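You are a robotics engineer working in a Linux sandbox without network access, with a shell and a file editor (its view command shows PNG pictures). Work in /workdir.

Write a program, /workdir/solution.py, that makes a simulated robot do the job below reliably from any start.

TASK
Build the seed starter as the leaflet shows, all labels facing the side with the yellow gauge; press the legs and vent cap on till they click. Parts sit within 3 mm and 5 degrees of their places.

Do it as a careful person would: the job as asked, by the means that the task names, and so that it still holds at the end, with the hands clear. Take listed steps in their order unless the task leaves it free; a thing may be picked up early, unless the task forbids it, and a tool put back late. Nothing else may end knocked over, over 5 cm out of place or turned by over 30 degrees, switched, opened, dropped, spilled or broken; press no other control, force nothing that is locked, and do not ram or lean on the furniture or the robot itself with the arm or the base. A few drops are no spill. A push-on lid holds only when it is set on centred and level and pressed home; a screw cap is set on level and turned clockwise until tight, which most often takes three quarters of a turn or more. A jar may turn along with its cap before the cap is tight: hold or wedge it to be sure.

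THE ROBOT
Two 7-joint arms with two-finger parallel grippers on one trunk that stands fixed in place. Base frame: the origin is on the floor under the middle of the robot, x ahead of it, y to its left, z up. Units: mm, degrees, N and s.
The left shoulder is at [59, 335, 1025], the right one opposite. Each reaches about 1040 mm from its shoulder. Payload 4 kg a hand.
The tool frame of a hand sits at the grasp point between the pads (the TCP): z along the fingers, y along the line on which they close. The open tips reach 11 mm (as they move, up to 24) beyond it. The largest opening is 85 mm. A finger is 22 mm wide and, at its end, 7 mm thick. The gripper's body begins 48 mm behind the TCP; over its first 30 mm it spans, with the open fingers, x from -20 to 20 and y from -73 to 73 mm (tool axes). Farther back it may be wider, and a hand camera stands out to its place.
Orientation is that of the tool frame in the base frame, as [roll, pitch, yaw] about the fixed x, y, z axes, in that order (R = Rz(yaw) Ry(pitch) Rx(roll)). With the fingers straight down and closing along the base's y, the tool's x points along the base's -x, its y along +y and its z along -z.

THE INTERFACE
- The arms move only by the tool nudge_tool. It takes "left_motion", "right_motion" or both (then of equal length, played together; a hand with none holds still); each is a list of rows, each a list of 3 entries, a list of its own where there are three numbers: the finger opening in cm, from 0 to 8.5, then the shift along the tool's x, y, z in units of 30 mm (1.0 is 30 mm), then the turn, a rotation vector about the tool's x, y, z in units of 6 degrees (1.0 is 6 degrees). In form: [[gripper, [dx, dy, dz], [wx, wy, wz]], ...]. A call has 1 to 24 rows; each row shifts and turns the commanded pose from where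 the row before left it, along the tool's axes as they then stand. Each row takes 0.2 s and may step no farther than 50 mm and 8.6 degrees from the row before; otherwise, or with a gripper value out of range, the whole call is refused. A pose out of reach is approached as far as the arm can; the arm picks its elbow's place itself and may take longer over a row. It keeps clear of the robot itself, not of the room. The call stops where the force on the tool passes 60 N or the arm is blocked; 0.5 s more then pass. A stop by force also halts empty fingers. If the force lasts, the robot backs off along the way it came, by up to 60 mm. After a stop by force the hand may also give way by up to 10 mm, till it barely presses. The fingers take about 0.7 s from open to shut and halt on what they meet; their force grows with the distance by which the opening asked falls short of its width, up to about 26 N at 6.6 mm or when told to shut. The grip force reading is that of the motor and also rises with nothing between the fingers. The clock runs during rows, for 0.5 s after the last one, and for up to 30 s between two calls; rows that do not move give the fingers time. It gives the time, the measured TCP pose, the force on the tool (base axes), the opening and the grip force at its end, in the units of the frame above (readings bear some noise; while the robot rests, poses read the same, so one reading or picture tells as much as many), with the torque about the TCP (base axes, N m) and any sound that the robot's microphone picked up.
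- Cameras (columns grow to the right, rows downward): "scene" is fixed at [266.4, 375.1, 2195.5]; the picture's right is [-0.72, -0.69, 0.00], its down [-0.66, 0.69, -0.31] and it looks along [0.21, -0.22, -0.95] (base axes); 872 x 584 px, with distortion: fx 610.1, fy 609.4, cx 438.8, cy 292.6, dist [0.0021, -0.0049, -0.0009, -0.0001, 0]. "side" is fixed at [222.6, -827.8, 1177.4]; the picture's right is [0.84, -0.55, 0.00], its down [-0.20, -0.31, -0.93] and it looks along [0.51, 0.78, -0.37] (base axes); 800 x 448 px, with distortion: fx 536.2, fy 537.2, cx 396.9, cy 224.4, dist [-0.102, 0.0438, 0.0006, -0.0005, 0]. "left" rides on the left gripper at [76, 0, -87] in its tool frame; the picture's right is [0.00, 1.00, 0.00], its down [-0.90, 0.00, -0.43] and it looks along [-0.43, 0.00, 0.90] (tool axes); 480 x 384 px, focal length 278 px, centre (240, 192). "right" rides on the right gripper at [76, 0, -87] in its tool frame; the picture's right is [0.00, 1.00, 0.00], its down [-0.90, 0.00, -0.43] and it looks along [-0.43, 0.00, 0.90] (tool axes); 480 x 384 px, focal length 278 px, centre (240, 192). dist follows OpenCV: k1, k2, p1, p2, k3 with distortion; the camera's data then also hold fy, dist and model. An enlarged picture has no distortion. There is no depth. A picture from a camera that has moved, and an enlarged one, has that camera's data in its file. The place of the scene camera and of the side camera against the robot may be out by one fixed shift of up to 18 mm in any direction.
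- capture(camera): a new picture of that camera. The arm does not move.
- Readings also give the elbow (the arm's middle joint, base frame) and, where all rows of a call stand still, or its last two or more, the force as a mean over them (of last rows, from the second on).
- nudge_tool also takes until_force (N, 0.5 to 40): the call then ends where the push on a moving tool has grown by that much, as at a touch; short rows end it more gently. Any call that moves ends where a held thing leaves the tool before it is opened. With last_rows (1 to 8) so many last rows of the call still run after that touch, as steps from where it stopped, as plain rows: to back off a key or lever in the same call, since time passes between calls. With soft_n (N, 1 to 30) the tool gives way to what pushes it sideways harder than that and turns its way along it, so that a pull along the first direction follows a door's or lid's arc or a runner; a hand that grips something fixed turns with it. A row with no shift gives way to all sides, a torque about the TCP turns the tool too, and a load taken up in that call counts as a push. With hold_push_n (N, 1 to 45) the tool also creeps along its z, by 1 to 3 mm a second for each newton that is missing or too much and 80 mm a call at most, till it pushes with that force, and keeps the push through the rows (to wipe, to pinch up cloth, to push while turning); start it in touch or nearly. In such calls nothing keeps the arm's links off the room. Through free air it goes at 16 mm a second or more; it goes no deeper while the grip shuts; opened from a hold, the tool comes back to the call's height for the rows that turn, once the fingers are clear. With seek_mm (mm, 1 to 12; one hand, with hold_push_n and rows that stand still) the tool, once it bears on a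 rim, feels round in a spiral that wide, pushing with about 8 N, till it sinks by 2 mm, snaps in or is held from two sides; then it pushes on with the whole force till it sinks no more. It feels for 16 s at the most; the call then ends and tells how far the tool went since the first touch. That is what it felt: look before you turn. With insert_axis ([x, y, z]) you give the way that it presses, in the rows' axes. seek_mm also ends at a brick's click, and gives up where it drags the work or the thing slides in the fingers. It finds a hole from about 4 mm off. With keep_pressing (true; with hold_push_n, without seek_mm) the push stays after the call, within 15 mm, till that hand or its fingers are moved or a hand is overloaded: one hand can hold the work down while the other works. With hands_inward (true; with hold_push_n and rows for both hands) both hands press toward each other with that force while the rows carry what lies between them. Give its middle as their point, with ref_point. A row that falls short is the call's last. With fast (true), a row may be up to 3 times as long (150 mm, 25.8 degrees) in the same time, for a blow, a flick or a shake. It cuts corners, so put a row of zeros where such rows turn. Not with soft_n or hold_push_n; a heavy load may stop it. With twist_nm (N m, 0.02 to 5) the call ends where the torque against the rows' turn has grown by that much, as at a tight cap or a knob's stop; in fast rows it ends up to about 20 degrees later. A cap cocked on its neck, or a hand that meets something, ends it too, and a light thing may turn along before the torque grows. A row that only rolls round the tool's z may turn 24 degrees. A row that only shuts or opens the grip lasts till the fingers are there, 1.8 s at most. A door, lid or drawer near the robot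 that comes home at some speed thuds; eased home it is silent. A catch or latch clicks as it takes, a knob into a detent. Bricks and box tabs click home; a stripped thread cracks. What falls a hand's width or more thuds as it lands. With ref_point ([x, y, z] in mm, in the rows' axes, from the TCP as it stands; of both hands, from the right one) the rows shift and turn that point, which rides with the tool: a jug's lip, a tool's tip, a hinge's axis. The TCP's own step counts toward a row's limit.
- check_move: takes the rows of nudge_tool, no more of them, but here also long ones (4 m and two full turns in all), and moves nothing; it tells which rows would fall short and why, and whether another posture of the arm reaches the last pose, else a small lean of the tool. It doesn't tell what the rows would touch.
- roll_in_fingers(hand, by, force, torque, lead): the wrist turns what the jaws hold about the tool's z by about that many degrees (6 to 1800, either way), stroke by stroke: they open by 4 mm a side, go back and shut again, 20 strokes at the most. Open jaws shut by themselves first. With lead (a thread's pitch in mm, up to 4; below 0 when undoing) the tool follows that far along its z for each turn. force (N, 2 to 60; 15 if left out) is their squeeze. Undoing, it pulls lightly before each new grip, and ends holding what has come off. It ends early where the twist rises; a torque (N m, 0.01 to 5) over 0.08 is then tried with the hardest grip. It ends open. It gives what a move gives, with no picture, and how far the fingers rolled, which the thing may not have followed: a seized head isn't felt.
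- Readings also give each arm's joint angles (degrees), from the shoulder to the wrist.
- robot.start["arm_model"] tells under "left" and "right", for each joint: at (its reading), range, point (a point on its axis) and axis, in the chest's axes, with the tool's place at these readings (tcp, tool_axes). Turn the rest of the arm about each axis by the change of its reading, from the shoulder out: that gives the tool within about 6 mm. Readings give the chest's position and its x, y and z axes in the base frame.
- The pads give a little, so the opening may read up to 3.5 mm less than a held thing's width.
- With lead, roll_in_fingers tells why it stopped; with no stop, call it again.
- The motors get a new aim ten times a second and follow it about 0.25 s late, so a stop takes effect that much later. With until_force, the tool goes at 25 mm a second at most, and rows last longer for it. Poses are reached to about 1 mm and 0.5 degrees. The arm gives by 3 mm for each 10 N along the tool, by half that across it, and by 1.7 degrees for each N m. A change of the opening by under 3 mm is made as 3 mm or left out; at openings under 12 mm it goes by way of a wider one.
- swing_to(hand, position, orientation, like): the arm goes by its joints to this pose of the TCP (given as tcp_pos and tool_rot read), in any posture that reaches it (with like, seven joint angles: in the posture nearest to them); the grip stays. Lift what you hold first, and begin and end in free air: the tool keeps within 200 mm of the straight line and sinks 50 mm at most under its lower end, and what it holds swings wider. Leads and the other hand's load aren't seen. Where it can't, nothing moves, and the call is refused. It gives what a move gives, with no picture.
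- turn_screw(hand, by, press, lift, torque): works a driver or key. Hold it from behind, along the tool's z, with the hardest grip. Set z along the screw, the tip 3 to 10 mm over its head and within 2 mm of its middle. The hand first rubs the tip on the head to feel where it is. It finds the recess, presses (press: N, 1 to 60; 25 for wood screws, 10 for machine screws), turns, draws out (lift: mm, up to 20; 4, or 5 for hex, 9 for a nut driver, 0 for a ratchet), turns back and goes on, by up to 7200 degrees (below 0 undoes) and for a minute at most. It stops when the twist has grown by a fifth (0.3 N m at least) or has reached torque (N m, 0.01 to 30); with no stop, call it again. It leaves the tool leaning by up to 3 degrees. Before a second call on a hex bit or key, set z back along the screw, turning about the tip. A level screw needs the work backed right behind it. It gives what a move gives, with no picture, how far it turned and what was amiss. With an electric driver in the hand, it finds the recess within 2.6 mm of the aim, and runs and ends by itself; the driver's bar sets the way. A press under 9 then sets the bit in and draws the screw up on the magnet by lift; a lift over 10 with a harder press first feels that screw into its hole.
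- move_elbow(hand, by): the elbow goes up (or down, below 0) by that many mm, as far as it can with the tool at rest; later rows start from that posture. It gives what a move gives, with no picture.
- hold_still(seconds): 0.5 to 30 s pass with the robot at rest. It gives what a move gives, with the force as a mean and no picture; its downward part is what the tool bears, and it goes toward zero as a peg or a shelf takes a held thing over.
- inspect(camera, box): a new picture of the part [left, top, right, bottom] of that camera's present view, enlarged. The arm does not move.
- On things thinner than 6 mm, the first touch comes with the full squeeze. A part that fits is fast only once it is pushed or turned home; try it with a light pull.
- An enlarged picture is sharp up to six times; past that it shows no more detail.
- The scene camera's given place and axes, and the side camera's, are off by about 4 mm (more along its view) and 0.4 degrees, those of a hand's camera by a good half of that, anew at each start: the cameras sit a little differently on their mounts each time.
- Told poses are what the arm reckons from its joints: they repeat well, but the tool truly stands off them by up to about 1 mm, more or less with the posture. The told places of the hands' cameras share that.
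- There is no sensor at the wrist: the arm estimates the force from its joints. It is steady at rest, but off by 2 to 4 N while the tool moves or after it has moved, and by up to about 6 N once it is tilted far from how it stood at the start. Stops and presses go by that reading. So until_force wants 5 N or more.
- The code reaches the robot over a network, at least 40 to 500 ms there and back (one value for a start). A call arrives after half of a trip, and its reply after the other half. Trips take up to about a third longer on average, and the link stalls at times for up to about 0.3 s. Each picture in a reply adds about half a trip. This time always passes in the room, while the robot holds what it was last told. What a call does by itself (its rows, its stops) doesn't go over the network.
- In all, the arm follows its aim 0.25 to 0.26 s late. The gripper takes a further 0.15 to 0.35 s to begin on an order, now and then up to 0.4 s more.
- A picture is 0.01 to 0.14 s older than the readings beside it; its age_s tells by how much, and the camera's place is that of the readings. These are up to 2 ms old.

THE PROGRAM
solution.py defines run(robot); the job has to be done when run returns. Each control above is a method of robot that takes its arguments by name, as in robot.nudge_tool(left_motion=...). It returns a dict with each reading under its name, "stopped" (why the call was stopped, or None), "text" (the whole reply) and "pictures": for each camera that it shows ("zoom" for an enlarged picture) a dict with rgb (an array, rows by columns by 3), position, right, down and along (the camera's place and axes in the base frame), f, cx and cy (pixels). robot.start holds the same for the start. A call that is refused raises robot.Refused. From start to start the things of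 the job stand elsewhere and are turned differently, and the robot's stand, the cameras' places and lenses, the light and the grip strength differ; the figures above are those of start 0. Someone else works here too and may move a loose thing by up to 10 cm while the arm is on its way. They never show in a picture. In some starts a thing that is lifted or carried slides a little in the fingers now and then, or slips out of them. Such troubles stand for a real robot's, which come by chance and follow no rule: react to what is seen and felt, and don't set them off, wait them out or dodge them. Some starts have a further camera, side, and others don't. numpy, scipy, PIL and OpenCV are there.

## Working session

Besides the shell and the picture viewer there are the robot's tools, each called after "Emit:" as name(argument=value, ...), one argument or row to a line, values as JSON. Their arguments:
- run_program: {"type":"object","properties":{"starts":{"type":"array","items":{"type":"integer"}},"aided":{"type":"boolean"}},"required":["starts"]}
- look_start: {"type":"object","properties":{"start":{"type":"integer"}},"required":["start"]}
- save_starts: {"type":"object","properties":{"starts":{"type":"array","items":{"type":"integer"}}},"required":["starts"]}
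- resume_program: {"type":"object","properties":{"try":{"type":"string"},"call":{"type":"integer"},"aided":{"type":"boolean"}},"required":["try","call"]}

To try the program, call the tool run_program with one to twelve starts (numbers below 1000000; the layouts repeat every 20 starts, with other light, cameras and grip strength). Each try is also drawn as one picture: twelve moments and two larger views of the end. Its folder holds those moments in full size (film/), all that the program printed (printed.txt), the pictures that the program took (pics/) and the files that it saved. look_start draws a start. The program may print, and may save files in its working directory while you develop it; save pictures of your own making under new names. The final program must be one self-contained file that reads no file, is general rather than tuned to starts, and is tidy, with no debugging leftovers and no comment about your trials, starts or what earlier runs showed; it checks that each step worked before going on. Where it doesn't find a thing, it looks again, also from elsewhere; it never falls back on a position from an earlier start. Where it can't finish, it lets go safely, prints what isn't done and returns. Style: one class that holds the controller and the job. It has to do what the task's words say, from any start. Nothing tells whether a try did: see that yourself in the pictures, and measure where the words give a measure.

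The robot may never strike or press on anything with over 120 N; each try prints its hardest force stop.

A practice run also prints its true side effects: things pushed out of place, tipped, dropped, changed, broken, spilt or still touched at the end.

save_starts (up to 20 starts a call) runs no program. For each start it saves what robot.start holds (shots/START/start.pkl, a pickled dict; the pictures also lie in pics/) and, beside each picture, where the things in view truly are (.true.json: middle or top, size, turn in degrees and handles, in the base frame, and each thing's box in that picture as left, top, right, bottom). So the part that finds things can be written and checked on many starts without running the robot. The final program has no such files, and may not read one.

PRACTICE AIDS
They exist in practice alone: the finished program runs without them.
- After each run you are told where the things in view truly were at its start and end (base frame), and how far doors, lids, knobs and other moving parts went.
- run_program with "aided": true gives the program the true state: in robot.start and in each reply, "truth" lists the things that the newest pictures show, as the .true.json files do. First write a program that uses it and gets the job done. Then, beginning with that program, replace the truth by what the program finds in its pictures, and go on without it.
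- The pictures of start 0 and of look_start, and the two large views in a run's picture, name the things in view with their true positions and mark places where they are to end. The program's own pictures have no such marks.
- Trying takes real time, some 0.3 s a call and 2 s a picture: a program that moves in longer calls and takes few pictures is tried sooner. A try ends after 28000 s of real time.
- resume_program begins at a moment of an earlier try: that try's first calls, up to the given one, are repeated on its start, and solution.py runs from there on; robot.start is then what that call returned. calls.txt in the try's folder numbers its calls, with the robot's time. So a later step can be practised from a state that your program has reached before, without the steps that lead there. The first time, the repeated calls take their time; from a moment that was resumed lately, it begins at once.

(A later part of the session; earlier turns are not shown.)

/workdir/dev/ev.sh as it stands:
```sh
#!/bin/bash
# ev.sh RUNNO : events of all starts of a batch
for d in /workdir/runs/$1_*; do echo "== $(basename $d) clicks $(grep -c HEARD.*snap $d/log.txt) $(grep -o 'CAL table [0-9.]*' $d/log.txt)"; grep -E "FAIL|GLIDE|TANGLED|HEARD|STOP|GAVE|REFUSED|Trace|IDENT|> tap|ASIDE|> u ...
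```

Emit:
run_program(
  starts=[3,6,28,35,9,10,13,16,19,12,7,2],
)

```text
start 3: the program ran to its end; ended at 1107 s after 561 calls; force stops 0; side effects: none; picture: runs/020_start3/film.png
truly, at the start (base frame, mm): pot deck middle [759.0, -267.0, 760.0], turned 79.0 degrees; sown pot middle [576.0, 563.0, 770.0], turned -131.0 degrees; sown pot middle [520.0, 278.0, 770.0], turned 39.0 degrees; sown pot middle [861.0, 199.0, 770.0], turned 106.0 degrees; sown pot middle [673.0, 280.0, 770.0], turned -126.0 degrees; sown pot middle [682.0, 384.0, 770.0], turned -70.0 degrees; sown pot middle [512.0, 365.0, 770.0], turned 67.0 degrees; red pot label middle [596.0, -261.0, 786.0], turned -90.0 degrees; yellow pot label middle [596.0, -147.0, 786.0], turned -90.0 degrees; blue pot label middle [596.0, -223.0, 786.0], turned -90.0 degrees; red pot label middle [596.0, -185.0, 786.0], turned -90.0 degrees; yellow pot label middle [596.0, -299.0, 786.0], turned -90.0 degrees; blue pot label middle [596.0, -337.0, 786.0], turned -90.0 degrees; humidity dome middle [871.0, 411.0, 794.0], turned -106.0 degrees; deck leg middle [681.0, -428.0, 748.0], turned -177.0 degrees; deck leg middle [504.0, 28.0, 748.0], turned -108.0 degrees
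truly, at the end (base frame, mm): pot deck middle [665.0, 70.0, 791.0], turned 90.0 degrees; sown pot middle [628.0, 70.0, 774.0], turned 90.0 degrees; sown pot middle [700.0, 70.0, 774.0], turned -90.0 degrees; sown pot middle [628.0, 10.0, 774.0], turned 90.0 degrees; sown pot middle [700.0, 130.0, 774.0], turned 90.0 degrees; sown pot middle [700.0, 10.0, 774.0], turned -90.0 degrees; sown pot middle [628.0, 130.0, 774.0], turned 90.0 degrees; red pot label middle [628.0, 130.0, 812.0], turned -90.0 degrees; yellow pot label middle [701.0, 69.0, 812.0], turned -90.0 degrees; blue pot label middle [700.0, 11.0, 812.0], turned -90.0 degrees; red pot label middle [701.0, 130.0, 812.0], turned -90.0 degrees; yellow pot label middle [628.0, 69.0, 812.0], turned -90.0 degrees; blue pot label middle [628.0, 10.0, 812.0], turned -90.0 degrees; humidity dome middle [667.0, 68.0, 845.0], turned -90.0 degrees; deck leg middle [614.0, -32.0, 769.0], turned -121.0 degrees; deck leg middle [714.0, 172.0, 769.0], turned -52.0 degrees

start 6: the program ran to its end; ended at 915 s after 520 calls; force stops 0; side effects: none; picture: runs/020_start6/film.png
truly, at the start (base frame, mm): pot deck middle [692.0, -242.0, 760.0], turned -90.0 degrees; sown pot middle [482.0, 594.0, 770.0], turned 158.0 degrees; sown pot middle [449.0, 463.0, 770.0], turned 79.0 degrees; sown pot middle [437.0, 282.0, 770.0], turned -25.0 degrees; sown pot middle [523.0, 316.0, 770.0], turned -46.0 degrees; sown pot middle [558.0, 470.0, 770.0], turned 107.0 degrees; sown pot middle [451.0, 184.0, 770.0], turned 145.0 degrees; red pot label middle [546.0, -217.0, 786.0], turned -90.0 degrees; yellow pot label middle [546.0, -103.0, 786.0], turned -90.0 degrees; blue pot label middle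 [546.0, -179.0, 786.0], turned -90.0 degrees; red pot label middle [546.0, -141.0, 786.0], turned -90.0 degrees; yellow pot label middle [546.0, -255.0, 786.0], turned -90.0 degrees; blue pot label middle [547.0, -293.0, 786.0], turned -90.0 degrees; humidity dome middle [762.0, 440.0, 794.0], turned -59.0 degrees; deck leg middle [684.0, -442.0, 748.0], turned 122.0 degrees; deck leg middle [427.0, -152.0, 748.0], turned -98.0 degrees
truly, at the end (base frame, mm): pot deck middle [614.0, 70.0, 791.0], turned -90.0 degrees; sown pot middle [579.0, 10.0, 774.0], turned 90.0 degrees; sown pot middle [579.0, 70.0, 774.0], turned -90.0 degrees; sown pot middle [650.0, 10.0, 774.0], turned -90.0 degrees; sown pot middle [651.0, 70.0, 774.0], turned -90.0 degrees; sown pot middle [579.0, 130.0, 774.0], turned 90.0 degrees; sown pot middle [651.0, 130.0, 774.0], turned 90.0 degrees; red pot label middle [578.0, 130.0, 812.0], turned -90.0 degrees; yellow pot label middle [651.0, 69.0, 812.0], turned -90.0 degrees; blue pot label middle [650.0, 10.0, 812.0], turned -90.0 degrees; red pot label middle [651.0, 130.0, 812.0], turned -90.0 degrees; yellow pot label middle [579.0, 70.0, 812.0], turned -90.0 degrees; blue pot label middle [578.0, 9.0, 812.0], turned -90.0 degrees; humidity dome middle [616.0, 70.0, 845.0], turned -90.0 degrees; deck leg middle [565.0, -32.0, 769.0], turned -119.0 degrees; deck leg middle [665.0, 172.0, 769.0], turned 1.0 degrees

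start 28: the program ran to its end; ended at 1098 s after 560 calls; force stops 0; side effects: none; picture: runs/020_start28/film.png
truly, at the start (base frame, mm): pot deck middle [721.0, -329.0, 759.0], turned 104.0 degrees; sown pot middle [430.0, 541.0, 770.0], turned -156.0 degrees; sown pot middle [644.0, 277.0, 770.0], turned -155.0 degrees; sown pot middle [471.0, 280.0, 770.0], turned 167.0 degrees; sown pot middle [733.0, 294.0, 770.0], turned -32.0 degrees; sown pot middle [452.0, 409.0, 770.0], turned -12.0 degrees; sown pot middle [737.0, 162.0, 770.0], turned 72.0 degrees; red pot label middle [496.0, -261.0, 786.0], turned -90.0 degrees; yellow pot label middle [496.0, -147.0, 786.0], turned -90.0 degrees; blue pot label middle [496.0, -223.0, 786.0], turned -90.0 degrees; red pot label middle [496.0, -185.0, 786.0], turned -90.0 degrees; yellow pot label middle [496.0, -299.0, 786.0], turned -90.0 degrees; blue pot label middle [496.0, -337.0, 786.0], turned -90.0 degrees; humidity dome middle [614.0, 497.0, 794.0], turned -106.0 degrees; deck leg middle [408.0, 123.0, 748.0], turned 164.0 degrees; deck leg middle [538.0, -278.0, 748.0], turned 56.0 degrees
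truly, at the end (base frame, mm): pot deck middle [565.0, 69.0, 791.0], turned -90.0 degrees; sown pot middle [528.0, 9.0, 774.0], turned 90.0 degrees; sown pot middle [600.0, 69.0, 774.0], turned 90.0 degrees; sown pot middle [600.0, 9.0, 774.0], turned 90.0 degrees; sown pot middle [528.0, 129.0, 774.0], turned -90.0 degrees; sown pot middle [528.0, 69.0, 774.0], turned -90.0 degrees; sown pot middle [600.0, 129.0, 774.0], turned 90.0 degrees; red pot label middle [528.0, 130.0, 812.0], turned -90.0 degrees; yellow pot label middle [600.0, 68.0, 812.0], turned -90.0 degrees; blue pot label middle [601.0, 9.0, 812.0], turned -90.0 degrees; red pot label middle [600.0, 129.0, 812.0], turned -89.0 degrees; yellow pot label middle [528.0, 69.0, 812.0], turned -90.0 degrees; blue pot label middle [528.0, 10.0, 812.0], turned -90.0 degrees; humidity dome middle [566.0, 69.0, 845.0], turned -90.0 degrees; deck leg middle [614.0, -33.0, 769.0], turned 1.0 degrees; deck leg middle [514.0, 171.0, 769.0], turned -156.0 degrees

start 35: the program ran to its end; ended at 1092 s after 540 calls; force stops 0; side effects: none; picture: runs/020_start35/film.png
truly, at the start (base frame, mm): pot deck middle [817.0, -300.0, 759.0], turned 48.0 degrees; sown pot middle [706.0, 455.0, 770.0], turned -96.0 degrees; sown pot middle [557.0, 134.0, 770.0], turned -91.0 degrees; sown pot middle [563.0, 385.0, 770.0], turned -94.0 degrees; sown pot middle [675.0, 549.0, 770.0], turned -38.0 degrees; sown pot middle [686.0, 343.0, 770.0], turned 141.0 degrees; sown pot middle [635.0, 261.0, 770.0], turned -19.0 degrees; red pot label middle [646.0, -261.0, 786.0], turned -90.0 degrees; yellow pot label middle [646.0, -147.0, 786.0], turned -90.0 degrees; blue pot label middle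 [646.0, -223.0, 786.0], turned -90.0 degrees; red pot label middle [646.0, -185.0, 786.0], turned -90.0 degrees; yellow pot label middle [646.0, -299.0, 786.0], turned -90.0 degrees; blue pot label middle [646.0, -337.0, 786.0], turned -90.0 degrees; humidity dome middle [862.0, 374.0, 794.0], turned -83.0 degrees; deck leg middle [547.0, 23.0, 748.0], turned 61.0 degrees; deck leg middle [899.0, -73.0, 748.0], turned -43.0 degrees
truly, at the end (base frame, mm): pot deck middle [716.0, 71.0, 791.0], turned 90.0 degrees; sown pot middle [679.0, 71.0, 774.0], turned 90.0 degrees; sown pot middle [751.0, 70.0, 774.0], turned -90.0 degrees; sown pot middle [680.0, 131.0, 774.0], turned 90.0 degrees; sown pot middle [679.0, 11.0, 774.0], turned -90.0 degrees; sown pot middle [751.0, 10.0, 774.0], turned 90.0 degrees; sown pot middle [752.0, 130.0, 774.0], turned -90.0 degrees; red pot label middle [680.0, 131.0, 812.0], turned -90.0 degrees; yellow pot label middle [751.0, 69.0, 812.0], turned -90.0 degrees; blue pot label middle [751.0, 10.0, 812.0], turned -90.0 degrees; red pot label middle [752.0, 129.0, 812.0], turned -90.0 degrees; yellow pot label middle [679.0, 70.0, 812.0], turned -90.0 degrees; blue pot label middle [679.0, 11.0, 812.0], turned -90.0 degrees; humidity dome middle [716.0, 71.0, 845.0], turned -90.0 degrees; deck leg middle [765.0, -32.0, 769.0], turned 1.0 degrees; deck leg middle [665.0, -32.0, 769.0], turned -15.0 degrees

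start 9: the program ran to its end; ended at 1158 s after 588 calls; force stops 0; side effects: none; picture: runs/020_start9/film.png
truly, at the start (base frame, mm): pot deck middle [630.0, -303.0, 760.0], turned -99.0 degrees; sown pot middle [537.0, 517.0, 770.0], turned -154.0 degrees; sown pot middle [356.0, 191.0, 770.0], turned 49.0 degrees; sown pot middle [477.0, 227.0, 770.0], turned 79.0 degrees; sown pot middle [419.0, 419.0, 770.0], turned 130.0 degrees; sown pot middle [375.0, 542.0, 770.0], turned -34.0 degrees; sown pot middle [453.0, 309.0, 770.0], turned 100.0 degrees; red pot label middle [445.0, -316.0, 786.0], turned -97.0 degrees; yellow pot label middle [459.0, -203.0, 786.0], turned -97.0 degrees; blue pot label middle [450.0, -279.0, 786.0], turned -97.0 degrees; red pot label middle [455.0, -241.0, 786.0], turned -97.0 degrees; yellow pot label middle [440.0, -354.0, 786.0], turned -97.0 degrees; blue pot label middle [435.0, -392.0, 786.0], turned -97.0 degrees; humidity dome middle [773.0, 373.0, 794.0], turned 40.0 degrees; deck leg middle [344.0, -4.0, 748.0], turned 135.0 degrees; deck leg middle [696.0, -112.0, 748.0], turned -57.0 degrees
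truly, at the end (base frame, mm): pot deck middle [515.0, 21.0, 791.0], turned -89.0 degrees; sown pot middle [480.0, 22.0, 774.0], turned 90.0 degrees; sown pot middle [552.0, 22.0, 774.0], turned 90.0 degrees; sown pot middle [551.0, 82.0, 774.0], turned 90.0 degrees; sown pot middle [479.0, 82.0, 774.0], turned 90.0 degrees; sown pot middle [480.0, -38.0, 774.0], turned -90.0 degrees; sown pot middle [552.0, -39.0, 774.0], turned 90.0 degrees; red pot label middle [480.0, 83.0, 812.0], turned -89.0 degrees; yellow pot label middle [551.0, 22.0, 812.0], turned -90.0 degrees; blue pot label middle [552.0, -38.0, 812.0], turned -90.0 degrees; red pot label middle [552.0, 82.0, 812.0], turned -90.0 degrees; yellow pot label middle [480.0, 22.0, 812.0], turned -90.0 degrees; blue pot label middle [479.0, -38.0, 812.0], turned -90.0 degrees; humidity dome middle [517.0, 20.0, 845.0], turned 91.0 degrees; deck leg middle [565.0, 123.0, 769.0], turned 1.0 degrees; deck leg middle [566.0, -81.0, 769.0], turned 160.0 degrees

start 10: the program ran to its end; ended at 1060 s after 531 calls; force stops 0; side effects: none; picture: runs/020_start10/film.png
truly, at the start (base frame, mm): pot deck middle [751.0, -347.0, 756.0], turned -25.0 degrees; sown pot middle [410.0, 427.0, 770.0], turned -72.0 degrees; sown pot middle [547.0, 345.0, 770.0], turned -137.0 degrees; sown pot middle [396.0, 81.0, 770.0], turned 173.0 degrees; sown pot middle [526.0, 496.0, 770.0], turned 57.0 degrees; sown pot middle [421.0, 225.0, 770.0], turned 25.0 degrees; sown pot middle [512.0, 217.0, 770.0], turned -93.0 degrees; red pot label middle [497.0, -357.0, 786.0], turned -88.0 degrees; yellow pot label middle [492.0, -244.0, 786.0], turned -88.0 degrees; blue pot label middle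 [495.0, -320.0, 786.0], turned -88.0 degrees; red pot label middle [494.0, -282.0, 786.0], turned -88.0 degrees; yellow pot label middle [498.0, -395.0, 786.0], turned -88.0 degrees; blue pot label middle [500.0, -433.0, 786.0], turned -88.0 degrees; humidity dome middle [731.0, 382.0, 794.0], turned -171.0 degrees; deck leg middle [403.0, 9.0, 748.0], turned -75.0 degrees; deck leg middle [475.0, -163.0, 748.0], turned -145.0 degrees
truly, at the end (base frame, mm): pot deck middle [567.0, 20.0, 791.0], turned 90.0 degrees; sown pot middle [531.0, 21.0, 774.0], turned -90.0 degrees; sown pot middle [530.0, 81.0, 774.0], turned 90.0 degrees; sown pot middle [603.0, 21.0, 774.0], turned 90.0 degrees; sown pot middle [531.0, -39.0, 774.0], turned -90.0 degrees; sown pot middle [603.0, -39.0, 774.0], turned -90.0 degrees; sown pot middle [603.0, 80.0, 774.0], turned -90.0 degrees; red pot label middle [531.0, 80.0, 812.0], turned -90.0 degrees; yellow pot label middle [603.0, 20.0, 812.0], turned -90.0 degrees; blue pot label middle [603.0, -40.0, 812.0], turned -90.0 degrees; red pot label middle [603.0, 79.0, 812.0], turned -90.0 degrees; yellow pot label middle [531.0, 21.0, 812.0], turned -90.0 degrees; blue pot label middle [531.0, -40.0, 812.0], turned -90.0 degrees; humidity dome middle [569.0, 20.0, 845.0], turned 90.0 degrees; deck leg middle [617.0, 122.0, 769.0], turned -1.0 degrees; deck leg middle [516.0, -82.0, 769.0], turned 13.0 degrees

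start 13: the program ran to its end; ended at 1058 s after 568 calls; force stops 0; side effects: none; picture: runs/020_start13/film.png
truly, at the start (base frame, mm): pot deck middle [872.0, -328.0, 760.0], turned -41.0 degrees; sown pot middle [633.0, 467.0, 770.0], turned 4.0 degrees; sown pot middle [547.0, 368.0, 770.0], turned -91.0 degrees; sown pot middle [646.0, 281.0, 770.0], turned 19.0 degrees; sown pot middle [772.0, 292.0, 770.0], turned -167.0 degrees; sown pot middle [561.0, 558.0, 770.0], turned 42.0 degrees; sown pot middle [563.0, 149.0, 770.0], turned -63.0 degrees; red pot label middle [644.0, -274.0, 786.0], turned -89.0 degrees; yellow pot label middle [642.0, -160.0, 786.0], turned -89.0 degrees; blue pot label middle [643.0, -236.0, 786.0], turned -89.0 degrees; red pot label middle [642.0, -198.0, 786.0], turned -89.0 degrees; yellow pot label middle [645.0, -312.0, 786.0], turned -89.0 degrees; blue pot label middle [646.0, -350.0, 786.0], turned -89.0 degrees; humidity dome middle [837.0, 462.0, 794.0], turned 91.0 degrees; deck leg middle [544.0, -90.0, 748.0], turned 118.0 degrees; deck leg middle [544.0, 59.0, 748.0], turned -159.0 degrees
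truly, at the end (base frame, mm): pot deck middle [715.0, 71.0, 791.0], turned 90.0 degrees; sown pot middle [679.0, 72.0, 774.0], turned -90.0 degrees; sown pot middle [679.0, 132.0, 774.0], turned -90.0 degrees; sown pot middle [751.0, 132.0, 774.0], turned 90.0 degrees; sown pot middle [751.0, 12.0, 774.0], turned 90.0 degrees; sown pot middle [679.0, 12.0, 774.0], turned -90.0 degrees; sown pot middle [751.0, 72.0, 774.0], turned -90.0 degrees; red pot label middle [679.0, 132.0, 812.0], turned -90.0 degrees; yellow pot label middle [751.0, 72.0, 812.0], turned -90.0 degrees; blue pot label middle [751.0, 12.0, 812.0], turned -90.0 degrees; red pot label middle [751.0, 132.0, 812.0], turned -90.0 degrees; yellow pot label middle [679.0, 71.0, 812.0], turned -90.0 degrees; blue pot label middle [679.0, 13.0, 812.0], turned -90.0 degrees; humidity dome middle [716.0, 70.0, 845.0], turned 90.0 degrees; deck leg middle [766.0, -31.0, 769.0], turned 0.0 degrees; deck leg middle [666.0, -31.0, 769.0], turned 12.0 degrees

start 16: the program ran to its end; ended at 1107 s after 570 calls; force stops 0; side effects: none; picture: runs/020_start16/film.png
truly, at the start (base frame, mm): pot deck middle [826.0, -340.0, 760.0], turned -81.0 degrees; sown pot middle [657.0, 402.0, 770.0], turned 17.0 degrees; sown pot middle [575.0, 345.0, 770.0], turned 169.0 degrees; sown pot middle [565.0, 257.0, 770.0], turned 136.0 degrees; sown pot middle [642.0, 507.0, 770.0], turned -13.0 degrees; sown pot middle [552.0, 442.0, 770.0], turned -30.0 degrees; sown pot middle [661.0, 280.0, 770.0], turned 106.0 degrees; red pot label middle [650.0, -231.0, 786.0], turned -96.0 degrees; yellow pot label middle [662.0, -118.0, 786.0], turned -96.0 degrees; blue pot label middle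 [654.0, -193.0, 786.0], turned -96.0 degrees; red pot label middle [658.0, -155.0, 786.0], turned -96.0 degrees; yellow pot label middle [646.0, -269.0, 786.0], turned -96.0 degrees; blue pot label middle [642.0, -306.0, 786.0], turned -96.0 degrees; humidity dome middle [803.0, 419.0, 794.0], turned -90.0 degrees; deck leg middle [554.0, -65.0, 748.0], turned 15.0 degrees; deck leg middle [546.0, -1.0, 748.0], turned 89.0 degrees
truly, at the end (base frame, mm): pot deck middle [716.0, 70.0, 791.0], turned -90.0 degrees; sown pot middle [679.0, 131.0, 774.0], turned -90.0 degrees; sown pot middle [751.0, 10.0, 774.0], turned 90.0 degrees; sown pot middle [751.0, 70.0, 774.0], turned 90.0 degrees; sown pot middle [679.0, 10.0, 774.0], turned -90.0 degrees; sown pot middle [679.0, 70.0, 774.0], turned -90.0 degrees; sown pot middle [751.0, 131.0, 774.0], turned 90.0 degrees; red pot label middle [679.0, 131.0, 812.0], turned -90.0 degrees; yellow pot label middle [751.0, 70.0, 812.0], turned -90.0 degrees; blue pot label middle [751.0, 9.0, 812.0], turned -90.0 degrees; red pot label middle [752.0, 131.0, 812.0], turned -90.0 degrees; yellow pot label middle [679.0, 69.0, 812.0], turned -90.0 degrees; blue pot label middle [679.0, 10.0, 812.0], turned -90.0 degrees; humidity dome middle [717.0, 70.0, 845.0], turned -90.0 degrees; deck leg middle [766.0, 172.0, 769.0], turned 0.0 degrees; deck leg middle [765.0, -32.0, 769.0], turned -2.0 degrees

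start 19: the program ran to its end; ended at 1699 s after 760 calls; force stops 0; side effects: none; picture: runs/020_start19/film.png
truly, at the start (base frame, mm): pot deck middle [816.0, -246.0, 760.0], turned -97.0 degrees; sown pot middle [624.0, 444.0, 770.0], turned -126.0 degrees; sown pot middle [544.0, 569.0, 770.0], turned -120.0 degrees; sown pot middle [557.0, -25.0, 770.0], turned -157.0 degrees; sown pot middle [669.0, 321.0, 770.0], turned -53.0 degrees; sown pot middle [550.0, 254.0, 770.0], turned 77.0 degrees; sown pot middle [717.0, 587.0, 770.0], turned 13.0 degrees; red pot label middle [672.0, -239.0, 786.0], turned -93.0 degrees; yellow pot label middle [677.0, -125.0, 786.0], turned -93.0 degrees; blue pot label middle [674.0, -201.0, 786.0], turned -93.0 degrees; red pot label middle [676.0, -163.0, 786.0], turned -93.0 degrees; yellow pot label middle [671.0, -277.0, 786.0], turned -93.0 degrees; blue pot label middle [669.0, -315.0, 786.0], turned -93.0 degrees; humidity dome middle [812.0, 371.0, 794.0], turned 88.0 degrees; deck leg middle [742.0, -447.0, 748.0], turned 169.0 degrees; deck leg middle [554.0, -97.0, 748.0], turned -139.0 degrees
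truly, at the end (base frame, mm): pot deck middle [716.0, 68.0, 791.0], turned -90.0 degrees; sown pot middle [681.0, 128.0, 774.0], turned 90.0 degrees; sown pot middle [681.0, 69.0, 774.0], turned 90.0 degrees; sown pot middle [753.0, 68.0, 774.0], turned 90.0 degrees; sown pot middle [752.0, 127.0, 774.0], turned -90.0 degrees; sown pot middle [751.0, 7.0, 774.0], turned 90.0 degrees; sown pot middle [681.0, 8.0, 774.0], turned -90.0 degrees; red pot label middle [752.0, 126.0, 812.0], turned -90.0 degrees; yellow pot label middle [753.0, 67.0, 812.0], turned -90.0 degrees; blue pot label middle [751.0, 6.0, 812.0], turned -90.0 degrees; red pot label middle [588.0, 470.0, 741.0], turned 0.0 degrees; yellow pot label middle [669.0, -277.0, 786.0], turned -91.0 degrees; blue pot label middle [668.0, -315.0, 786.0], turned -91.0 degrees; humidity dome middle [812.0, 371.0, 794.0], turned 88.0 degrees; deck leg middle [766.0, -33.0, 769.0], turned -29.0 degrees; deck leg middle [667.0, 171.0, 769.0], turned -178.0 degrees
Failed in finding a red label that can be taken. Not in place: red label, yellow label, blue label, dome, cap.

start 12: the program ran to its end; ended at 948 s after 515 calls; force stops 0; side effects: none; picture: runs/020_start12/film.png
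truly, at the start (base frame, mm): pot deck middle [862.0, -175.0, 760.0], turned -86.0 degrees; sown pot middle [556.0, 519.0, 770.0], turned 129.0 degrees; sown pot middle [555.0, 432.0, 770.0], turned -82.0 degrees; sown pot middle [562.0, 300.0, 770.0], turned -28.0 degrees; sown pot middle [642.0, 532.0, 770.0], turned -110.0 degrees; sown pot middle [644.0, 443.0, 770.0], turned -55.0 degrees; sown pot middle [658.0, 352.0, 770.0], turned -84.0 degrees; red pot label middle [642.0, -169.0, 786.0], turned -98.0 degrees; yellow pot label middle [657.0, -56.0, 786.0], turned -98.0 degrees; blue pot label middle [647.0, -132.0, 786.0], turned -98.0 degrees; red pot label middle [652.0, -94.0, 786.0], turned -98.0 degrees; yellow pot label middle [636.0, -207.0, 786.0], turned -98.0 degrees; blue pot label middle [631.0, -245.0, 786.0], turned -98.0 degrees; humidity dome middle [784.0, 476.0, 794.0], turned -91.0 degrees; deck leg middle [733.0, -388.0, 748.0], turned -19.0 degrees; deck leg middle [542.0, -61.0, 748.0], turned -40.0 degrees
truly, at the end (base frame, mm): pot deck middle [716.0, 121.0, 791.0], turned -90.0 degrees; sown pot middle [680.0, 120.0, 774.0], turned 90.0 degrees; sown pot middle [679.0, 181.0, 774.0], turned 90.0 degrees; sown pot middle [751.0, 121.0, 774.0], turned 90.0 degrees; sown pot middle [680.0, 60.0, 774.0], turned 90.0 degrees; sown pot middle [752.0, 61.0, 774.0], turned -90.0 degrees; sown pot middle [752.0, 182.0, 774.0], turned -90.0 degrees; red pot label middle [679.0, 181.0, 812.0], turned -90.0 degrees; yellow pot label middle [751.0, 120.0, 812.0], turned -90.0 degrees; blue pot label middle [752.0, 60.0, 812.0], turned -90.0 degrees; red pot label middle [752.0, 183.0, 812.0], turned -90.0 degrees; yellow pot label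 middle [680.0, 121.0, 812.0], turned -90.0 degrees; blue pot label middle [680.0, 61.0, 812.0], turned -90.0 degrees; humidity dome middle [717.0, 122.0, 845.0], turned -90.0 degrees; deck leg middle [666.0, 223.0, 769.0], turned 1.0 degrees; deck leg middle [766.0, 223.0, 769.0], turned 0.0 degrees

start 7: the program ran to its end; ended at 1131 s after 581 calls; force stops 0; side effects: none; picture: runs/020_start7/film.png
truly, at the start (base frame, mm): pot deck middle [727.0, -307.0, 759.0], turned -92.0 degrees; sown pot middle [444.0, 375.0, 770.0], turned 144.0 degrees; sown pot middle [492.0, 279.0, 770.0], turned -110.0 degrees; sown pot middle [655.0, 270.0, 770.0], turned -82.0 degrees; sown pot middle [539.0, 408.0, 770.0], turned 139.0 degrees; sown pot middle [487.0, 599.0, 770.0], turned -23.0 degrees; sown pot middle [778.0, 186.0, 770.0], turned 109.0 degrees; red pot label middle [575.0, -251.0, 786.0], turned -84.0 degrees; yellow pot label middle [563.0, -138.0, 786.0], turned -84.0 degrees; blue pot label middle [571.0, -214.0, 786.0], turned -84.0 degrees; red pot label middle [567.0, -176.0, 786.0], turned -84.0 degrees; yellow pot label middle [579.0, -289.0, 786.0], turned -84.0 degrees; blue pot label middle [582.0, -327.0, 786.0], turned -84.0 degrees; humidity dome middle [673.0, 491.0, 794.0], turned -86.0 degrees; deck leg middle [457.0, 145.0, 748.0], turned 72.0 degrees; deck leg middle [457.0, 65.0, 748.0], turned 46.0 degrees
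truly, at the end (base frame, mm): pot deck middle [615.0, 71.0, 791.0], turned -90.0 degrees; sown pot middle [579.0, 11.0, 774.0], turned 90.0 degrees; sown pot middle [651.0, 11.0, 774.0], turned 90.0 degrees; sown pot middle [651.0, 131.0, 774.0], turned -90.0 degrees; sown pot middle [579.0, 131.0, 774.0], turned 90.0 degrees; sown pot middle [579.0, 71.0, 774.0], turned -90.0 degrees; sown pot middle [651.0, 70.0, 774.0], turned 90.0 degrees; red pot label middle [579.0, 132.0, 812.0], turned -89.0 degrees; yellow pot label middle [652.0, 71.0, 812.0], turned -90.0 degrees; blue pot label middle [651.0, 11.0, 812.0], turned -90.0 degrees; red pot label middle [650.0, 131.0, 812.0], turned -90.0 degrees; yellow pot label middle [579.0, 71.0, 812.0], turned -90.0 degrees; blue pot label middle [578.0, 11.0, 812.0], turned -90.0 degrees; humidity dome middle [615.0, 72.0, 845.0], turned -90.0 degrees; deck leg middle [666.0, 172.0, 769.0], turned 44.0 degrees; deck leg middle [666.0, -32.0, 769.0], turned 74.0 degrees

start 2: the program ran to its end; ended at 1098 s after 512 calls; force stops 0; side effects: none; picture: runs/020_start2/film.png
truly, at the start (base frame, mm): pot deck middle [581.0, -190.0, 760.0], turned -88.0 degrees; sown pot middle [337.0, 255.0, 770.0], turned -81.0 degrees; sown pot middle [682.0, 314.0, 770.0], turned 70.0 degrees; sown pot middle [433.0, 470.0, 770.0], turned -47.0 degrees; sown pot middle [482.0, 615.0, 770.0], turned 106.0 degrees; sown pot middle [351.0, 483.0, 770.0], turned -80.0 degrees; sown pot middle [457.0, 345.0, 770.0], turned 72.0 degrees; red pot label middle [444.0, -186.0, 786.0], turned -94.0 degrees; yellow pot label middle [453.0, -72.0, 786.0], turned -94.0 degrees; blue pot label middle [447.0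, -148.0, 786.0], turned -94.0 degrees; red pot label middle [450.0, -110.0, 786.0], turned -94.0 degrees; yellow pot label middle [442.0, -223.0, 786.0], turned -94.0 degrees; blue pot label middle [439.0, -261.0, 786.0], turned -94.0 degrees; humidity dome middle [669.0, 500.0, 794.0], turned -153.0 degrees; deck leg middle [321.0, -183.0, 748.0], turned 65.0 degrees; deck leg middle [308.0, 81.0, 748.0], turned -107.0 degrees
truly, at the end (base frame, mm): pot deck middle [515.0, 120.0, 791.0], turned -90.0 degrees; sown pot middle [552.0, 60.0, 774.0], turned -90.0 degrees; sown pot middle [552.0, 180.0, 774.0], turned -90.0 degrees; sown pot middle [480.0, 180.0, 774.0], turned -90.0 degrees; sown pot middle [480.0, 60.0, 774.0], turned -90.0 degrees; sown pot middle [480.0, 121.0, 774.0], turned 90.0 degrees; sown pot middle [552.0, 120.0, 774.0], turned -90.0 degrees; red pot label middle [480.0, 179.0, 812.0], turned -90.0 degrees; yellow pot label middle [552.0, 120.0, 812.0], turned -89.0 degrees; blue pot label middle [552.0, 61.0, 812.0], turned -90.0 degrees; red pot label middle [552.0, 180.0, 812.0], turned -90.0 degrees; yellow pot label middle [480.0, 121.0, 812.0], turned -90.0 degrees; blue pot label middle [480.0, 60.0, 812.0], turned -90.0 degrees; humidity dome middle [516.0, 119.0, 845.0], turned 90.0 degrees; deck leg middle [466.0, 18.0, 769.0], turned 29.0 degrees; deck leg middle [566.0, 222.0, 769.0], turned 16.0 degrees
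```

```bash
cd /workdir && dev/ev.sh 020 120
```

```text
== 020_start10 clicks 5 CAL table 740.36
< pick plan(left cost 8.4 lean 0 w 50 play 16 drop 0 ASIDE)
< pick plan(left cost 6.4 lean 10 w 50 play 16 drop 0 ASIDE)
== 020_start12 clicks 5 CAL table 740.36
== 020_start13 clicks 5 CAL table 740.91
FAIL gripping the leg
IDENT leg @105 ('[543.1 -97.1 749.7 | yaw 42.7 tilt 89.3]', 1.0)
< pick plan(left cost 5.6 lean 10 w 50 play 16 drop 0 ASIDE)
< pick plan(left cost 6.3 lean 20 w 50 play 16 drop 0 ASIDE)
== 020_start16 clicks 5 CAL table 740.28
< pick plan(right cost 7.3 lean 10 w 50 play 16 drop 0 ASIDE)
FAIL finding the leg at its place
IDENT leg @200 ('[704.4 51.0 752.9 | yaw -60.3 tilt 90.2]', 1.0)
FAIL finding a deck that can be taken
IDENT deck @246 ('[826.0 -340.4 752.3 | yaw 9.0 tilt 5.7]', 0.8)
TANGLED right [22.3, 71.9, -49.2, 40.6, -86.9, -100.6, 68.0]
< pick plan(left cost 5.9 lean 0 w 50 play 16 drop 0 ASIDE)
== 020_start19 clicks 4 CAL table 739.92
< pick plan(left cost 6.0 lean 45 w 16 play 16 drop 0 ASIDE)
GLIDE left to [752.7 128.4 894.2 | yaw 0.4 tilt 145.4] at [753.6 127.6 898.9 | yaw 0.7 tilt 145.3] F [-3.   0.1 17. ] j 
FAIL bringing the red label down
> unload left @360 t=791
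FAIL gripping the red label
IDENT red label @393 ('[762.0 -166.6 739.9 | yaw 176.0 tilt 70.1]', 0.84)
< pick plan(left cost 14.6 lean 45 w 18 play 16 drop 0 ASIDE)
FAIL gripping the red label
IDENT red label @434 ('[591.3 508.8 740.1 | yaw -91.5 tilt 89.3]', np.float64(0.58))
FAIL finding a red label that can be taken
IDENT red label @515 ('[591.4 508.9 739.8 | yaw -91.4 tilt 89.3]', 1.0)
FAIL gripping the red label
IDENT red label @543 ('[599.6 510.3 741.9 | yaw -92.1 tilt 89.4]', 0.97)
FAIL gripping the red label
IDENT red label @571 ('[600.9 510.4 742.4 | yaw -93.7 tilt 89.7]', 0.98)
FAIL gripping the red label
IDENT red label @599 ('[600.8 510.3 741.8 | yaw -93.7 tilt 89.7]', 0.99)
FAIL gripping the red label
IDENT red label @628 ('[601.0 510.3 742.4 | yaw -92.2 tilt 90.0]', 0.99)
FAIL finding a red label that can be taken
IDENT red label @649 ('[600.7 510.2 740.4 | yaw -92.3 tilt 89.3]', 1.0)
FAIL gripping the red label
IDENT red label @677 ('[588.4 510.6 740.4 | yaw -90.1 tilt 88.9]', np.float64(0.77))
FAIL finding a red label that can be taken
IDENT red label @698 ('[588.5 510.3 739.1 | yaw -90.5 tilt 89.0]', np.float64(0.96))
FAIL finding a red label that can be taken
IDENT red label @719 ('[588.4 510.6 740.6 | yaw -90.4 tilt 89.4]', 1.0)
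FAIL finding a red label that can be taken
IDENT red label @738 ('[588.6 510.4 740.4 | yaw -90.3 tilt 89.4]', 1.0)
FAIL finding a red label that can be taken
IDENT red label @758 ('[588.3 510.5 740.7 | yaw -90.4 tilt 89.8]', np.float64(0.96))
FAIL finding a red label that can be taken
GAVE UP red label finding a red label that can be taken
== 020_start2 clicks 5 CAL table 740.12
== 020_start28 clicks 5 CAL table 740.27
< pick plan(left cost 6.4 lean 0 w 50 play 16 drop 0 ASIDE)
< pick plan(left cost 5.7 lean 20 w 50 play 16 drop 0 ASIDE)
< pick plan(right cost 11.4 lean -15 w 50 play 16 drop 0 ASIDE)
STOP stopped in row 15 (right hand): the held thing left the tool; the commanded pose is now the measured one
GLIDE right to [545.5 77.5 792.4 | yaw 135.0 tilt 165.0] at [591.1 -107.0 809.1 | yaw 56.1 tilt 164.8] F [ 0.4 -0.5  0.8
FAIL carrying the leg
IDENT leg @209 ('[538.2 -76.7 748.1 | yaw -3.6 tilt 90.3]', 0.98)
< pick plan(right cost 8.4 lean 10 w 50 play 16 drop 0 ASIDE)
== 020_start3 clicks 5 CAL table 740.10
STOP stopped in row 20 (right hand): the held thing left the tool; the commanded pose is now the measured one
GLIDE right to [640.0 69.9 907.1 | yaw 90.0 tilt 125.0] at [645.9 48.0 839.2 | yaw 98.4 tilt 131.7] F [-1.5 -1.   1.7] j
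FAIL carrying the leg
IDENT leg @65 ('[656.0 10.1 744.1 | yaw 22.8 tilt 0.5]', 0.76)
TANGLED right [12.4, 42.7, 11.9, 89.5, 119.5, -52.5, -68.9]
FAIL gripping the leg
IDENT leg @110 ('[508.9 -14.6 750.3 | yaw -105.7 tilt 89.9]', 0.99)
< pick plan(left cost 5.8 lean 20 w 50 play 16 drop 0 ASIDE)
< pick plan(left cost 4.7 lean 30 w 50 play 16 drop 0 ASIDE)
== 020_start35 clicks 5 CAL table 740.41
< pick plan(right cost 9.3 lean 38 w 50 play 16 drop 0 ASIDE)
< pick plan(right cost 9.1 lean 20 w 16 play 16 drop 0 ASIDE)
== 020_start6 clicks 5 CAL table 739.72
STOP stopped in row 11 (left hand): the held thing left the tool; the commanded pose is now the measured one
GLIDE left to [579.9 68.1 889.0 | yaw -90.2 tilt 180.0] at [542.2 400.8 836.4 | yaw 43.7 tilt 179.6] F [-0.6  0.7  0. ] 
FAIL carrying the pot
IDENT pot @324 ('[496.0 429.1 740.9 | yaw -36.9 tilt 0.7]', 0.79)
== 020_start7 clicks 5 CAL table 739.87
< pick plan(right cost 5.5 lean 0 w 50 play 16 drop 0 ASIDE)
STOP stopped in row 12 (left hand): the held thing left the tool; the commanded pose is now the measured one
GLIDE left to [579.1 131.1 880.5 | yaw -90.3 tilt 180.0] at [559.1 234.8 880.4 | yaw -70.8 tilt 179.9] F [-1.7  0.5  0. 
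FAIL carrying the pot
IDENT pot @324 ('[563.1 277.9 758.3 | yaw 31.3 tilt 84.5]', 0.93)
< pick plan(left cost 11.4 lean -15 w 48 play 16 drop 0 ASIDE)
< pick plan(right cost 5.1 lean 38 w 48 play 16 drop 0 ASIDE)
== 020_start9 clicks 5 CAL table 739.76
STOP stopped in row 4 (right hand): the held thing left the tool; the commanded pose is now the measured one
GLIDE right to [515.1 18.9 896.0 | yaw -90.0 tilt 135.0] at [562.7 -53.7 795.0 | yaw -1.8 tilt 153.8] F [-0.8 -2.  -0.6]
FAIL carrying the leg
IDENT leg @68 ('[486.0 -73.2 750.7 | yaw 3.0 tilt 88.3]', 0.94)
< pick plan(left cost 9.4 lean 10 w 16 play 16 drop 0 ASIDE)
STOP stopped in row 16 (right hand): the held thing left the tool; the commanded pose is now the measured one
FAIL keeping hold of the pot
IDENT pot @299 ('[553.5 20.5 746.6 | yaw 0.2 tilt 0.2]', 0.99)
STOP stopped in row 5 (right hand): the held thing left the tool; the commanded pose is now the measured one
GLIDE right to [453.2 -240.7 922.1 | yaw 82.7 tilt 179.6] at [453.8 -240.5 915.1 | yaw 82.7 tilt 179.7] F [-1.  -1.5  1.
FAIL lifting the red label
GLIDE left to [317.5 -275.4 891.5 | yaw 15.0 tilt 130.0] at [303.9 -198.6 904.0 | yaw 18.4 tilt 133.9] F [-0.4  1.3 -0.7
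IDENT red label @410 ('[453.0 -241.8 747.0 | yaw -8.4 tilt 0.6]', 0.99)
GLIDE left to [433.4 -71.7 918.3 | yaw 30.0 tilt 130.0] at [478.8 -7.0 918.2 | yaw -12.5 tilt 130.0] F [-3.1  0.  -0.7] 
IDENT red label @421 None
```

```bash
cd /workdir
awk '/> install red label/{f=1} f' runs/020_start19/log.txt | grep -v "NOTE\|^ *\(tray\|peg\|pot\|deck\|dome\|rack\|block\|cap\|leg\|.* label\) \[" | sed 's/^ \+/ /' | cut -c1-200 | head -110
```

```text
> install red label[751.6 129.3 771.9 | yaw -0.0 tilt 0.0] @345 t=764
 > pick red label[676.0 -163.9 745.9 | yaw -2.5 tilt 0.0] plan(left cost 3.8 lean 30 w 18 play 5 drop 0) [754.3 128.3 771.9 | yaw -0.5 tilt 0.0] @345 t=764
 f101 rack 0.76 [672.4 -219.5 740.0 | yaw -2.5 tilt 0.2] d [1.9 0.8 0.2] [ 0.2  0.  -0.1]
 f102 red label 1.00 [674.5 -163.2 746.0 | yaw -2.4 tilt 2.0] d [-1.8 -0.7  0. ] [-0.  -2.   0.1]
 > feel_down left [668.4 -162.3 828.8 | yaw -2.5 tilt 150.0] 4 [0. 0. 1.] @350 t=775
 < feel_down -0.51
 miss before [-1.21  0.48] after [ 1.19 -0.22] rot [ 0.16 -0.21  0.13] F [ 0.1 -1.   1.2] w 23.2
 held w 18.0 F [ 0.1 -0.9  1.4]
 < pick plan(left cost 3.8 lean 30 w 18 play 5 drop 0)
 > lower_load left red label[751.6 129.3 771.9 | yaw -0.0 tilt 0.0] [0.0 0.0 0.0 | yaw -0.0 tilt 0.0] 0 @353 t=781
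 > check_load left @354 t=785
 f103 red label 0.57 [717.2 164.2 819.1 | yaw -1.6 tilt 3.0] d [ 1.3 -0.  -0.1] [ 0.1  2.9 -0.9]
 f104 red label 0.69 [708.6 164.7 819.7 | yaw -1.4 tilt 4.7] d [-5.4  0.1  0.4] [ 0.3  4.6 -0.7]
 f105 red label 0.69 [708.7 164.7 820.4 | yaw -1.6 tilt 4.7] d [-5.3  0.1  1. ] [ 0.3  4.6 -0.8]
 f106 pot 0.97 [754.1 128.2 744.9 | yaw -0.4 tilt 0.2] d [-0.1 -0.1  0.9] [-0.2  0.   0.1]
 GLIDE left to [752.7 128.4 894.2 | yaw 0.4 tilt 145.4] at [753.6 127.6 898.9 | yaw 0.7 tilt 145.3] F [-3.   0.1 17. ] j [14.1, 45.1, -12.7, 78.9, 43.6, 30.0, -54.3] time_s: 790.1
 FAIL bringing the red label down
 > recover @359 t=790
 > unload left @360 t=791
 > set_down left [674.9 -162.6 745.9 | yaw -2.5 tilt 0.0] @363 t=794
 > lower_load left red label[674.9 -162.6 745.9 | yaw -2.5 tilt 0.0] [0.0 0.0 0.0 | yaw 0.0 tilt 0.0] @363 t=794
 > check_load left @365 t=799
 f107 red label 0.69 [675.2 -162.1 841.4 | yaw -2.4 tilt 0.8] d [-0.2  0.2  0.1] [ 0.6 -0.8  0.1]
 f108 red label 0.69 [675.2 -162.3 841.4 | yaw -2.3 tilt 0.7] d [-0.2  0.2  0.1] [ 0.5 -0.8  0.2]
 f109 red label 0.69 [675.2 -162.3 841.9 | yaw -2.3 tilt 0.7] d [-0.1  0.2  0.6] [ 0.5 -0.8  0.3]
 > feel_down left [673.9 -162.6 823.2 | yaw -1.5 tilt 146.2] 2.50 @367 t=802
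 < feel_down 9.56
 miss before [ 0.23 -0.84] after [ 0.33 -0.34] rot [ 0.22  0.28 -0.38] F [ 0.6 -1.4  2.1] w 18.0
 < unload True
 < recover True
 > pick red label[674.9 -162.6 745.9 | yaw -2.5 tilt 0.0] plan(left cost 3.8 lean 30 w 18 play 5 drop 0) [754.2 128.4 771.9 | yaw -0.4 tilt 0.0] @370 t=809
 f110 rack 0.71 [669.8 -220.2 740.2 | yaw -1.4 tilt 0.2] d [-2.6 -0.7  0.3] [0.2 0.  1.1]
 f111 red label 0.77 [672.7 -162.9 746.0 | yaw -1.5 tilt 2.5] d [ 3.2  0.5 -0. ] [-0.2  2.5 -0.1]
 > feel_down left [664.7 -163.1 828.8 | yaw -1.4 tilt 150.0] 4 [0. 0. 1.] @376 t=817
 < feel_down -0.71
 miss before [-0.19 -0.51] after [-0.19 -0.01] rot [ 0.09 -0.   -0.03] F [ 1.1 -0.9  0.8] w 22.8
 not held: w 0.0
 FAIL gripping the red label
 held w 22.8 F [ 1.1 -0.8  0.9]
 > recover @379 t=823
 < recover False
 > look_round [ 671.18 -163.25  759.92] 200 1 @380 t=825
 < look_round (rec)
 > look_round [ 703.53 -165.15  739.92] 80.30 3 @383 t=830
 < look_round (rec,rec,rec)
 < identify red label[762.0 -166.6 739.9 | yaw 176.0 tilt 70.1]
 IDENT red label @393 ('[762.0 -166.6 739.9 | yaw 176.0 tilt 70.1]', 0.84)
 > pick red label[762.0 -166.6 739.9 | yaw 176.0 tilt 70.1] plan(left cost 14.6 lean 45 w 18 play 16 drop 0 ASIDE) [754.2 128.4 771.9 | yaw -0.4 tilt 0.0] @393 t=857
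 > feel_down left [721.7 -160.6 784.5 | yaw 1.1 tilt 154.3] 2 [0.   0.11 0.99] @400 t=883
 < feel_down 0.39
 miss before [0.88 2.47] after [-0.12 -1.33] rot [-0.05  0.01  0.04] F [ 1.1 -0.1  1.7] w 34.0
 > feel_down left [721.7 -161.5 775.5 | yaw 1.1 tilt 154.3] 0.60 [0.   0.11 0.99] @401 t=887
 < feel_down 0.92
 miss before [-0.09 -0.36] after [0.71 1.34] rot [-0.05  0.01  0.04] F [ 0.8 -1.7  1.7] w 34.0
 held w 18.0 F [ 0.7 -1.7  1.7]
 < pick plan(left cost 14.6 lean 45 w 18 play 16 drop 0 ASIDE)
 > set_down left [595.6 509.3 741.0 | yaw -90.0 tilt 90.0] @404 t=894
 > lower_load left red label[595.6 509.3 741.0 | yaw -90.0 tilt 90.0] [0.0 0.0 0.0 | yaw 0.0 tilt 0.0] @404 t=894
 > check_load left @407 t=905
 f112 red label 0.99 [595.1 509.2 771.4 | yaw -89.6 tilt 90.0] d [ 0.  -0.1  0.1] [ 0.  -0.1  0.5]
 > feel_down left [595.5 459.4 756.8 | yaw 89.5 tilt 135.1] 1.20 @409 t=907
 < feel_down 7.93
 miss before [-0.28 -0.45] after [-0.48  0.05] rot [-0.01 -0.05 -0.03] F [ 0.3 -0.3  2.7] w 18.0
 > pick red label[595.6 509.3 741.0 | yaw -90.0 tilt 90.0] plan(left cost 1.9 lean 0 w 18 play 16 drop 0.0) [754.2 128.4 771.9 | yaw -0.4 tilt 0.0] @412 t=914
 f113 red label 1.00 [596.1 509.0 741.1 | yaw -91.0 tilt 89.9] d [-0.2 -0.3  0.2] [-0.1 -0.  -1. ]
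 > feel_down left [595.6 479.1 769.0 | yaw 89.0 tilt 179.9] 2 [-0.  0.  1.] @418 t=924
 < feel_down -0.55
 miss before [0.42 0.4 ] after [-0.08  0.1 ] rot [0.14 0.03 0.11] F [0.4 0.5 1.7] w 34.4
 > feel_down left [595.6 479.1 760.0 | yaw 89.0 tilt 179.9] 0.60 [-0.  0.  1.] @419 t=926
 < feel_down 3.05
 miss before [-0.09  0.1 ] after [-0.19 -0.8 ] rot [-0.36 -0.07  0.11] F [0.5 0.6 2.4] w 34.4
 not held: w 0.0
 FAIL gripping the red label
 held w 34.0 F [ 0.2  0.5 -0.4]
 > recover @422 t=934
 < recover False
 > look_round [595.42 469.04 759.92] 200 1 @424 t=937
 < look_round (rec)
 > look_round [590.08 488.36 740.05] 80.30 3 @427 t=946
 < look_round (rec,rec,rec)
 < identify red label[591.3 508.8 740.1 | yaw -91.5 tilt 89.3]
 IDENT red label @434 ('[591.3 508.8 740.1 | yaw -91.5 tilt 89.3]', np.float64(0.58))
 > pick red label[669.3 -239.2 745.9 | yaw -1.4 tilt 0.0] plan(left cost 5.1 lean 45 w 2.2 play 16 drop 0) [754.2 128.4 771.9 | yaw -0.4 tilt 0.0] @434 t=960
 f114 rack 0.67 [669.6 -219.6 740.1 | yaw -1.4 tilt 0.0] d [-0.2  0.6  0.2] [-0. -0.  0.]
 f115 red label 0.98 [669.1 -239.1 745.9 | yaw -1.3 tilt 2.3] d [ 1.6 -0.5 -0. ] [-0.1  2.3  0. ]
 > feel_down left [669.4 -228.9 827.2 | yaw -91.4 tilt 135.0] 4 [ 0. -0.  1.] @441 t=979
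 < feel_down -1.78
 miss before [0.94 1.09] after [-0.46 -0.11] rot [-0.1  -0.14 -0.27] F [-0.6 -0.9  0.5] w 18.0
 held w 2.0 F [-0.8 -1.8 -0.2]
 < pick plan(left cost 5.0 lean 45 w 2.2 play 16 drop 0)
 > lower_load left red label[751.6 129.3 771.9 | yaw -0.0 tilt 0.0] [0.0 0.0 0.0 | yaw -0.0 tilt 0.0] 0 @444 t=985
 > check_load left @446 t=992
 f116 red label 0.00 [720.3 199.2 813.1 | yaw -0.6 tilt 0.1] d [ 0. -0.  0.] [0. 0. 0.]
 f117 red label 0.00 [720.3 199.2 813.1 | yaw -0.6 tilt 0.1] d [ 0. -0.  0.] [0. 0. 0.]
 f118 red label 0.00 [720.3 199.2 813.1 | yaw -0.6 tilt 0.1] d [ 0. -0.  0.] [0. 0. 0.]
 f119 pot 0.96 [752.3 127.3 744.7 | yaw 0.0 tilt 0.2] d [-1.9 -0.9  0.8] [-0.2 -0.1  0.5]
 > feel_down left [752.2 136.7 847.5 | yaw -90.0 tilt 135.0] 2.50 @449 t=995
 < feel_down 6.40
 miss before [0.42 0.37] after [ 0.02 -0.03] rot [-0.1  -0.    0.27] F [-0.7 -1.2  1.9] w 2.0
 > check_seat left red label[752.2 127.5 773.2 | yaw 0.3 tilt 0.1] red label[751.6 129.3 771.9 | yaw -0.0 tilt 0.0] @452 t=1003
 f120 red label 1.00 [752.1 126.9 771.8 | yaw 0.2 tilt 0.4] d [-0.  -1.  -0.1] [0.4 0.  0.2]
 > tick_off red label[752.1 126.9 771.8 | yaw 0.2 tilt 0.4] red label[751.6 129.3 771.9 | yaw -0.0 tilt 0.0] @454 t=1005
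> install yellow label[751.6 69.3 771.9 | yaw -0.0 tilt 0.0] @454 t=1005
 > pick yellow label[671.9 -124.6 745.9 | yaw -1.4 tilt 0.0] plan(left cost 1.9 lean 38 w 2.2 play 16 drop 0) [753.7 68.1 771.9 | yaw 0.5 tilt 0.0] @454 t=1005
 f121 rack 0.74 [669.5 -218.9 739.7 | yaw -1.3 tilt 0.2] d [-0.1  0.8 -0.3] [-0.2  0.   0.1]
 f122 yellow label 1.00 [671.0 -124.6 746.0 | yaw -1.3 tilt 3.7] d [ 2.  -0.9  0. ] [ 0.1  3.7 -0.1]
 > feel_down left [671.8 -115.6 828.2 | yaw -91.3 tilt 142.0] 4 [ 0. -0.  1.] @460 t=1014
 < feel_down 0.03
 miss before [1.03 0.08] after [-0.67 -0.42] rot [0.1  0.16 0.33] F [-0.4 -1.7  0.4] w 18.0
 held w 2.0 F [ 0.1 -1.7  0.5]
```

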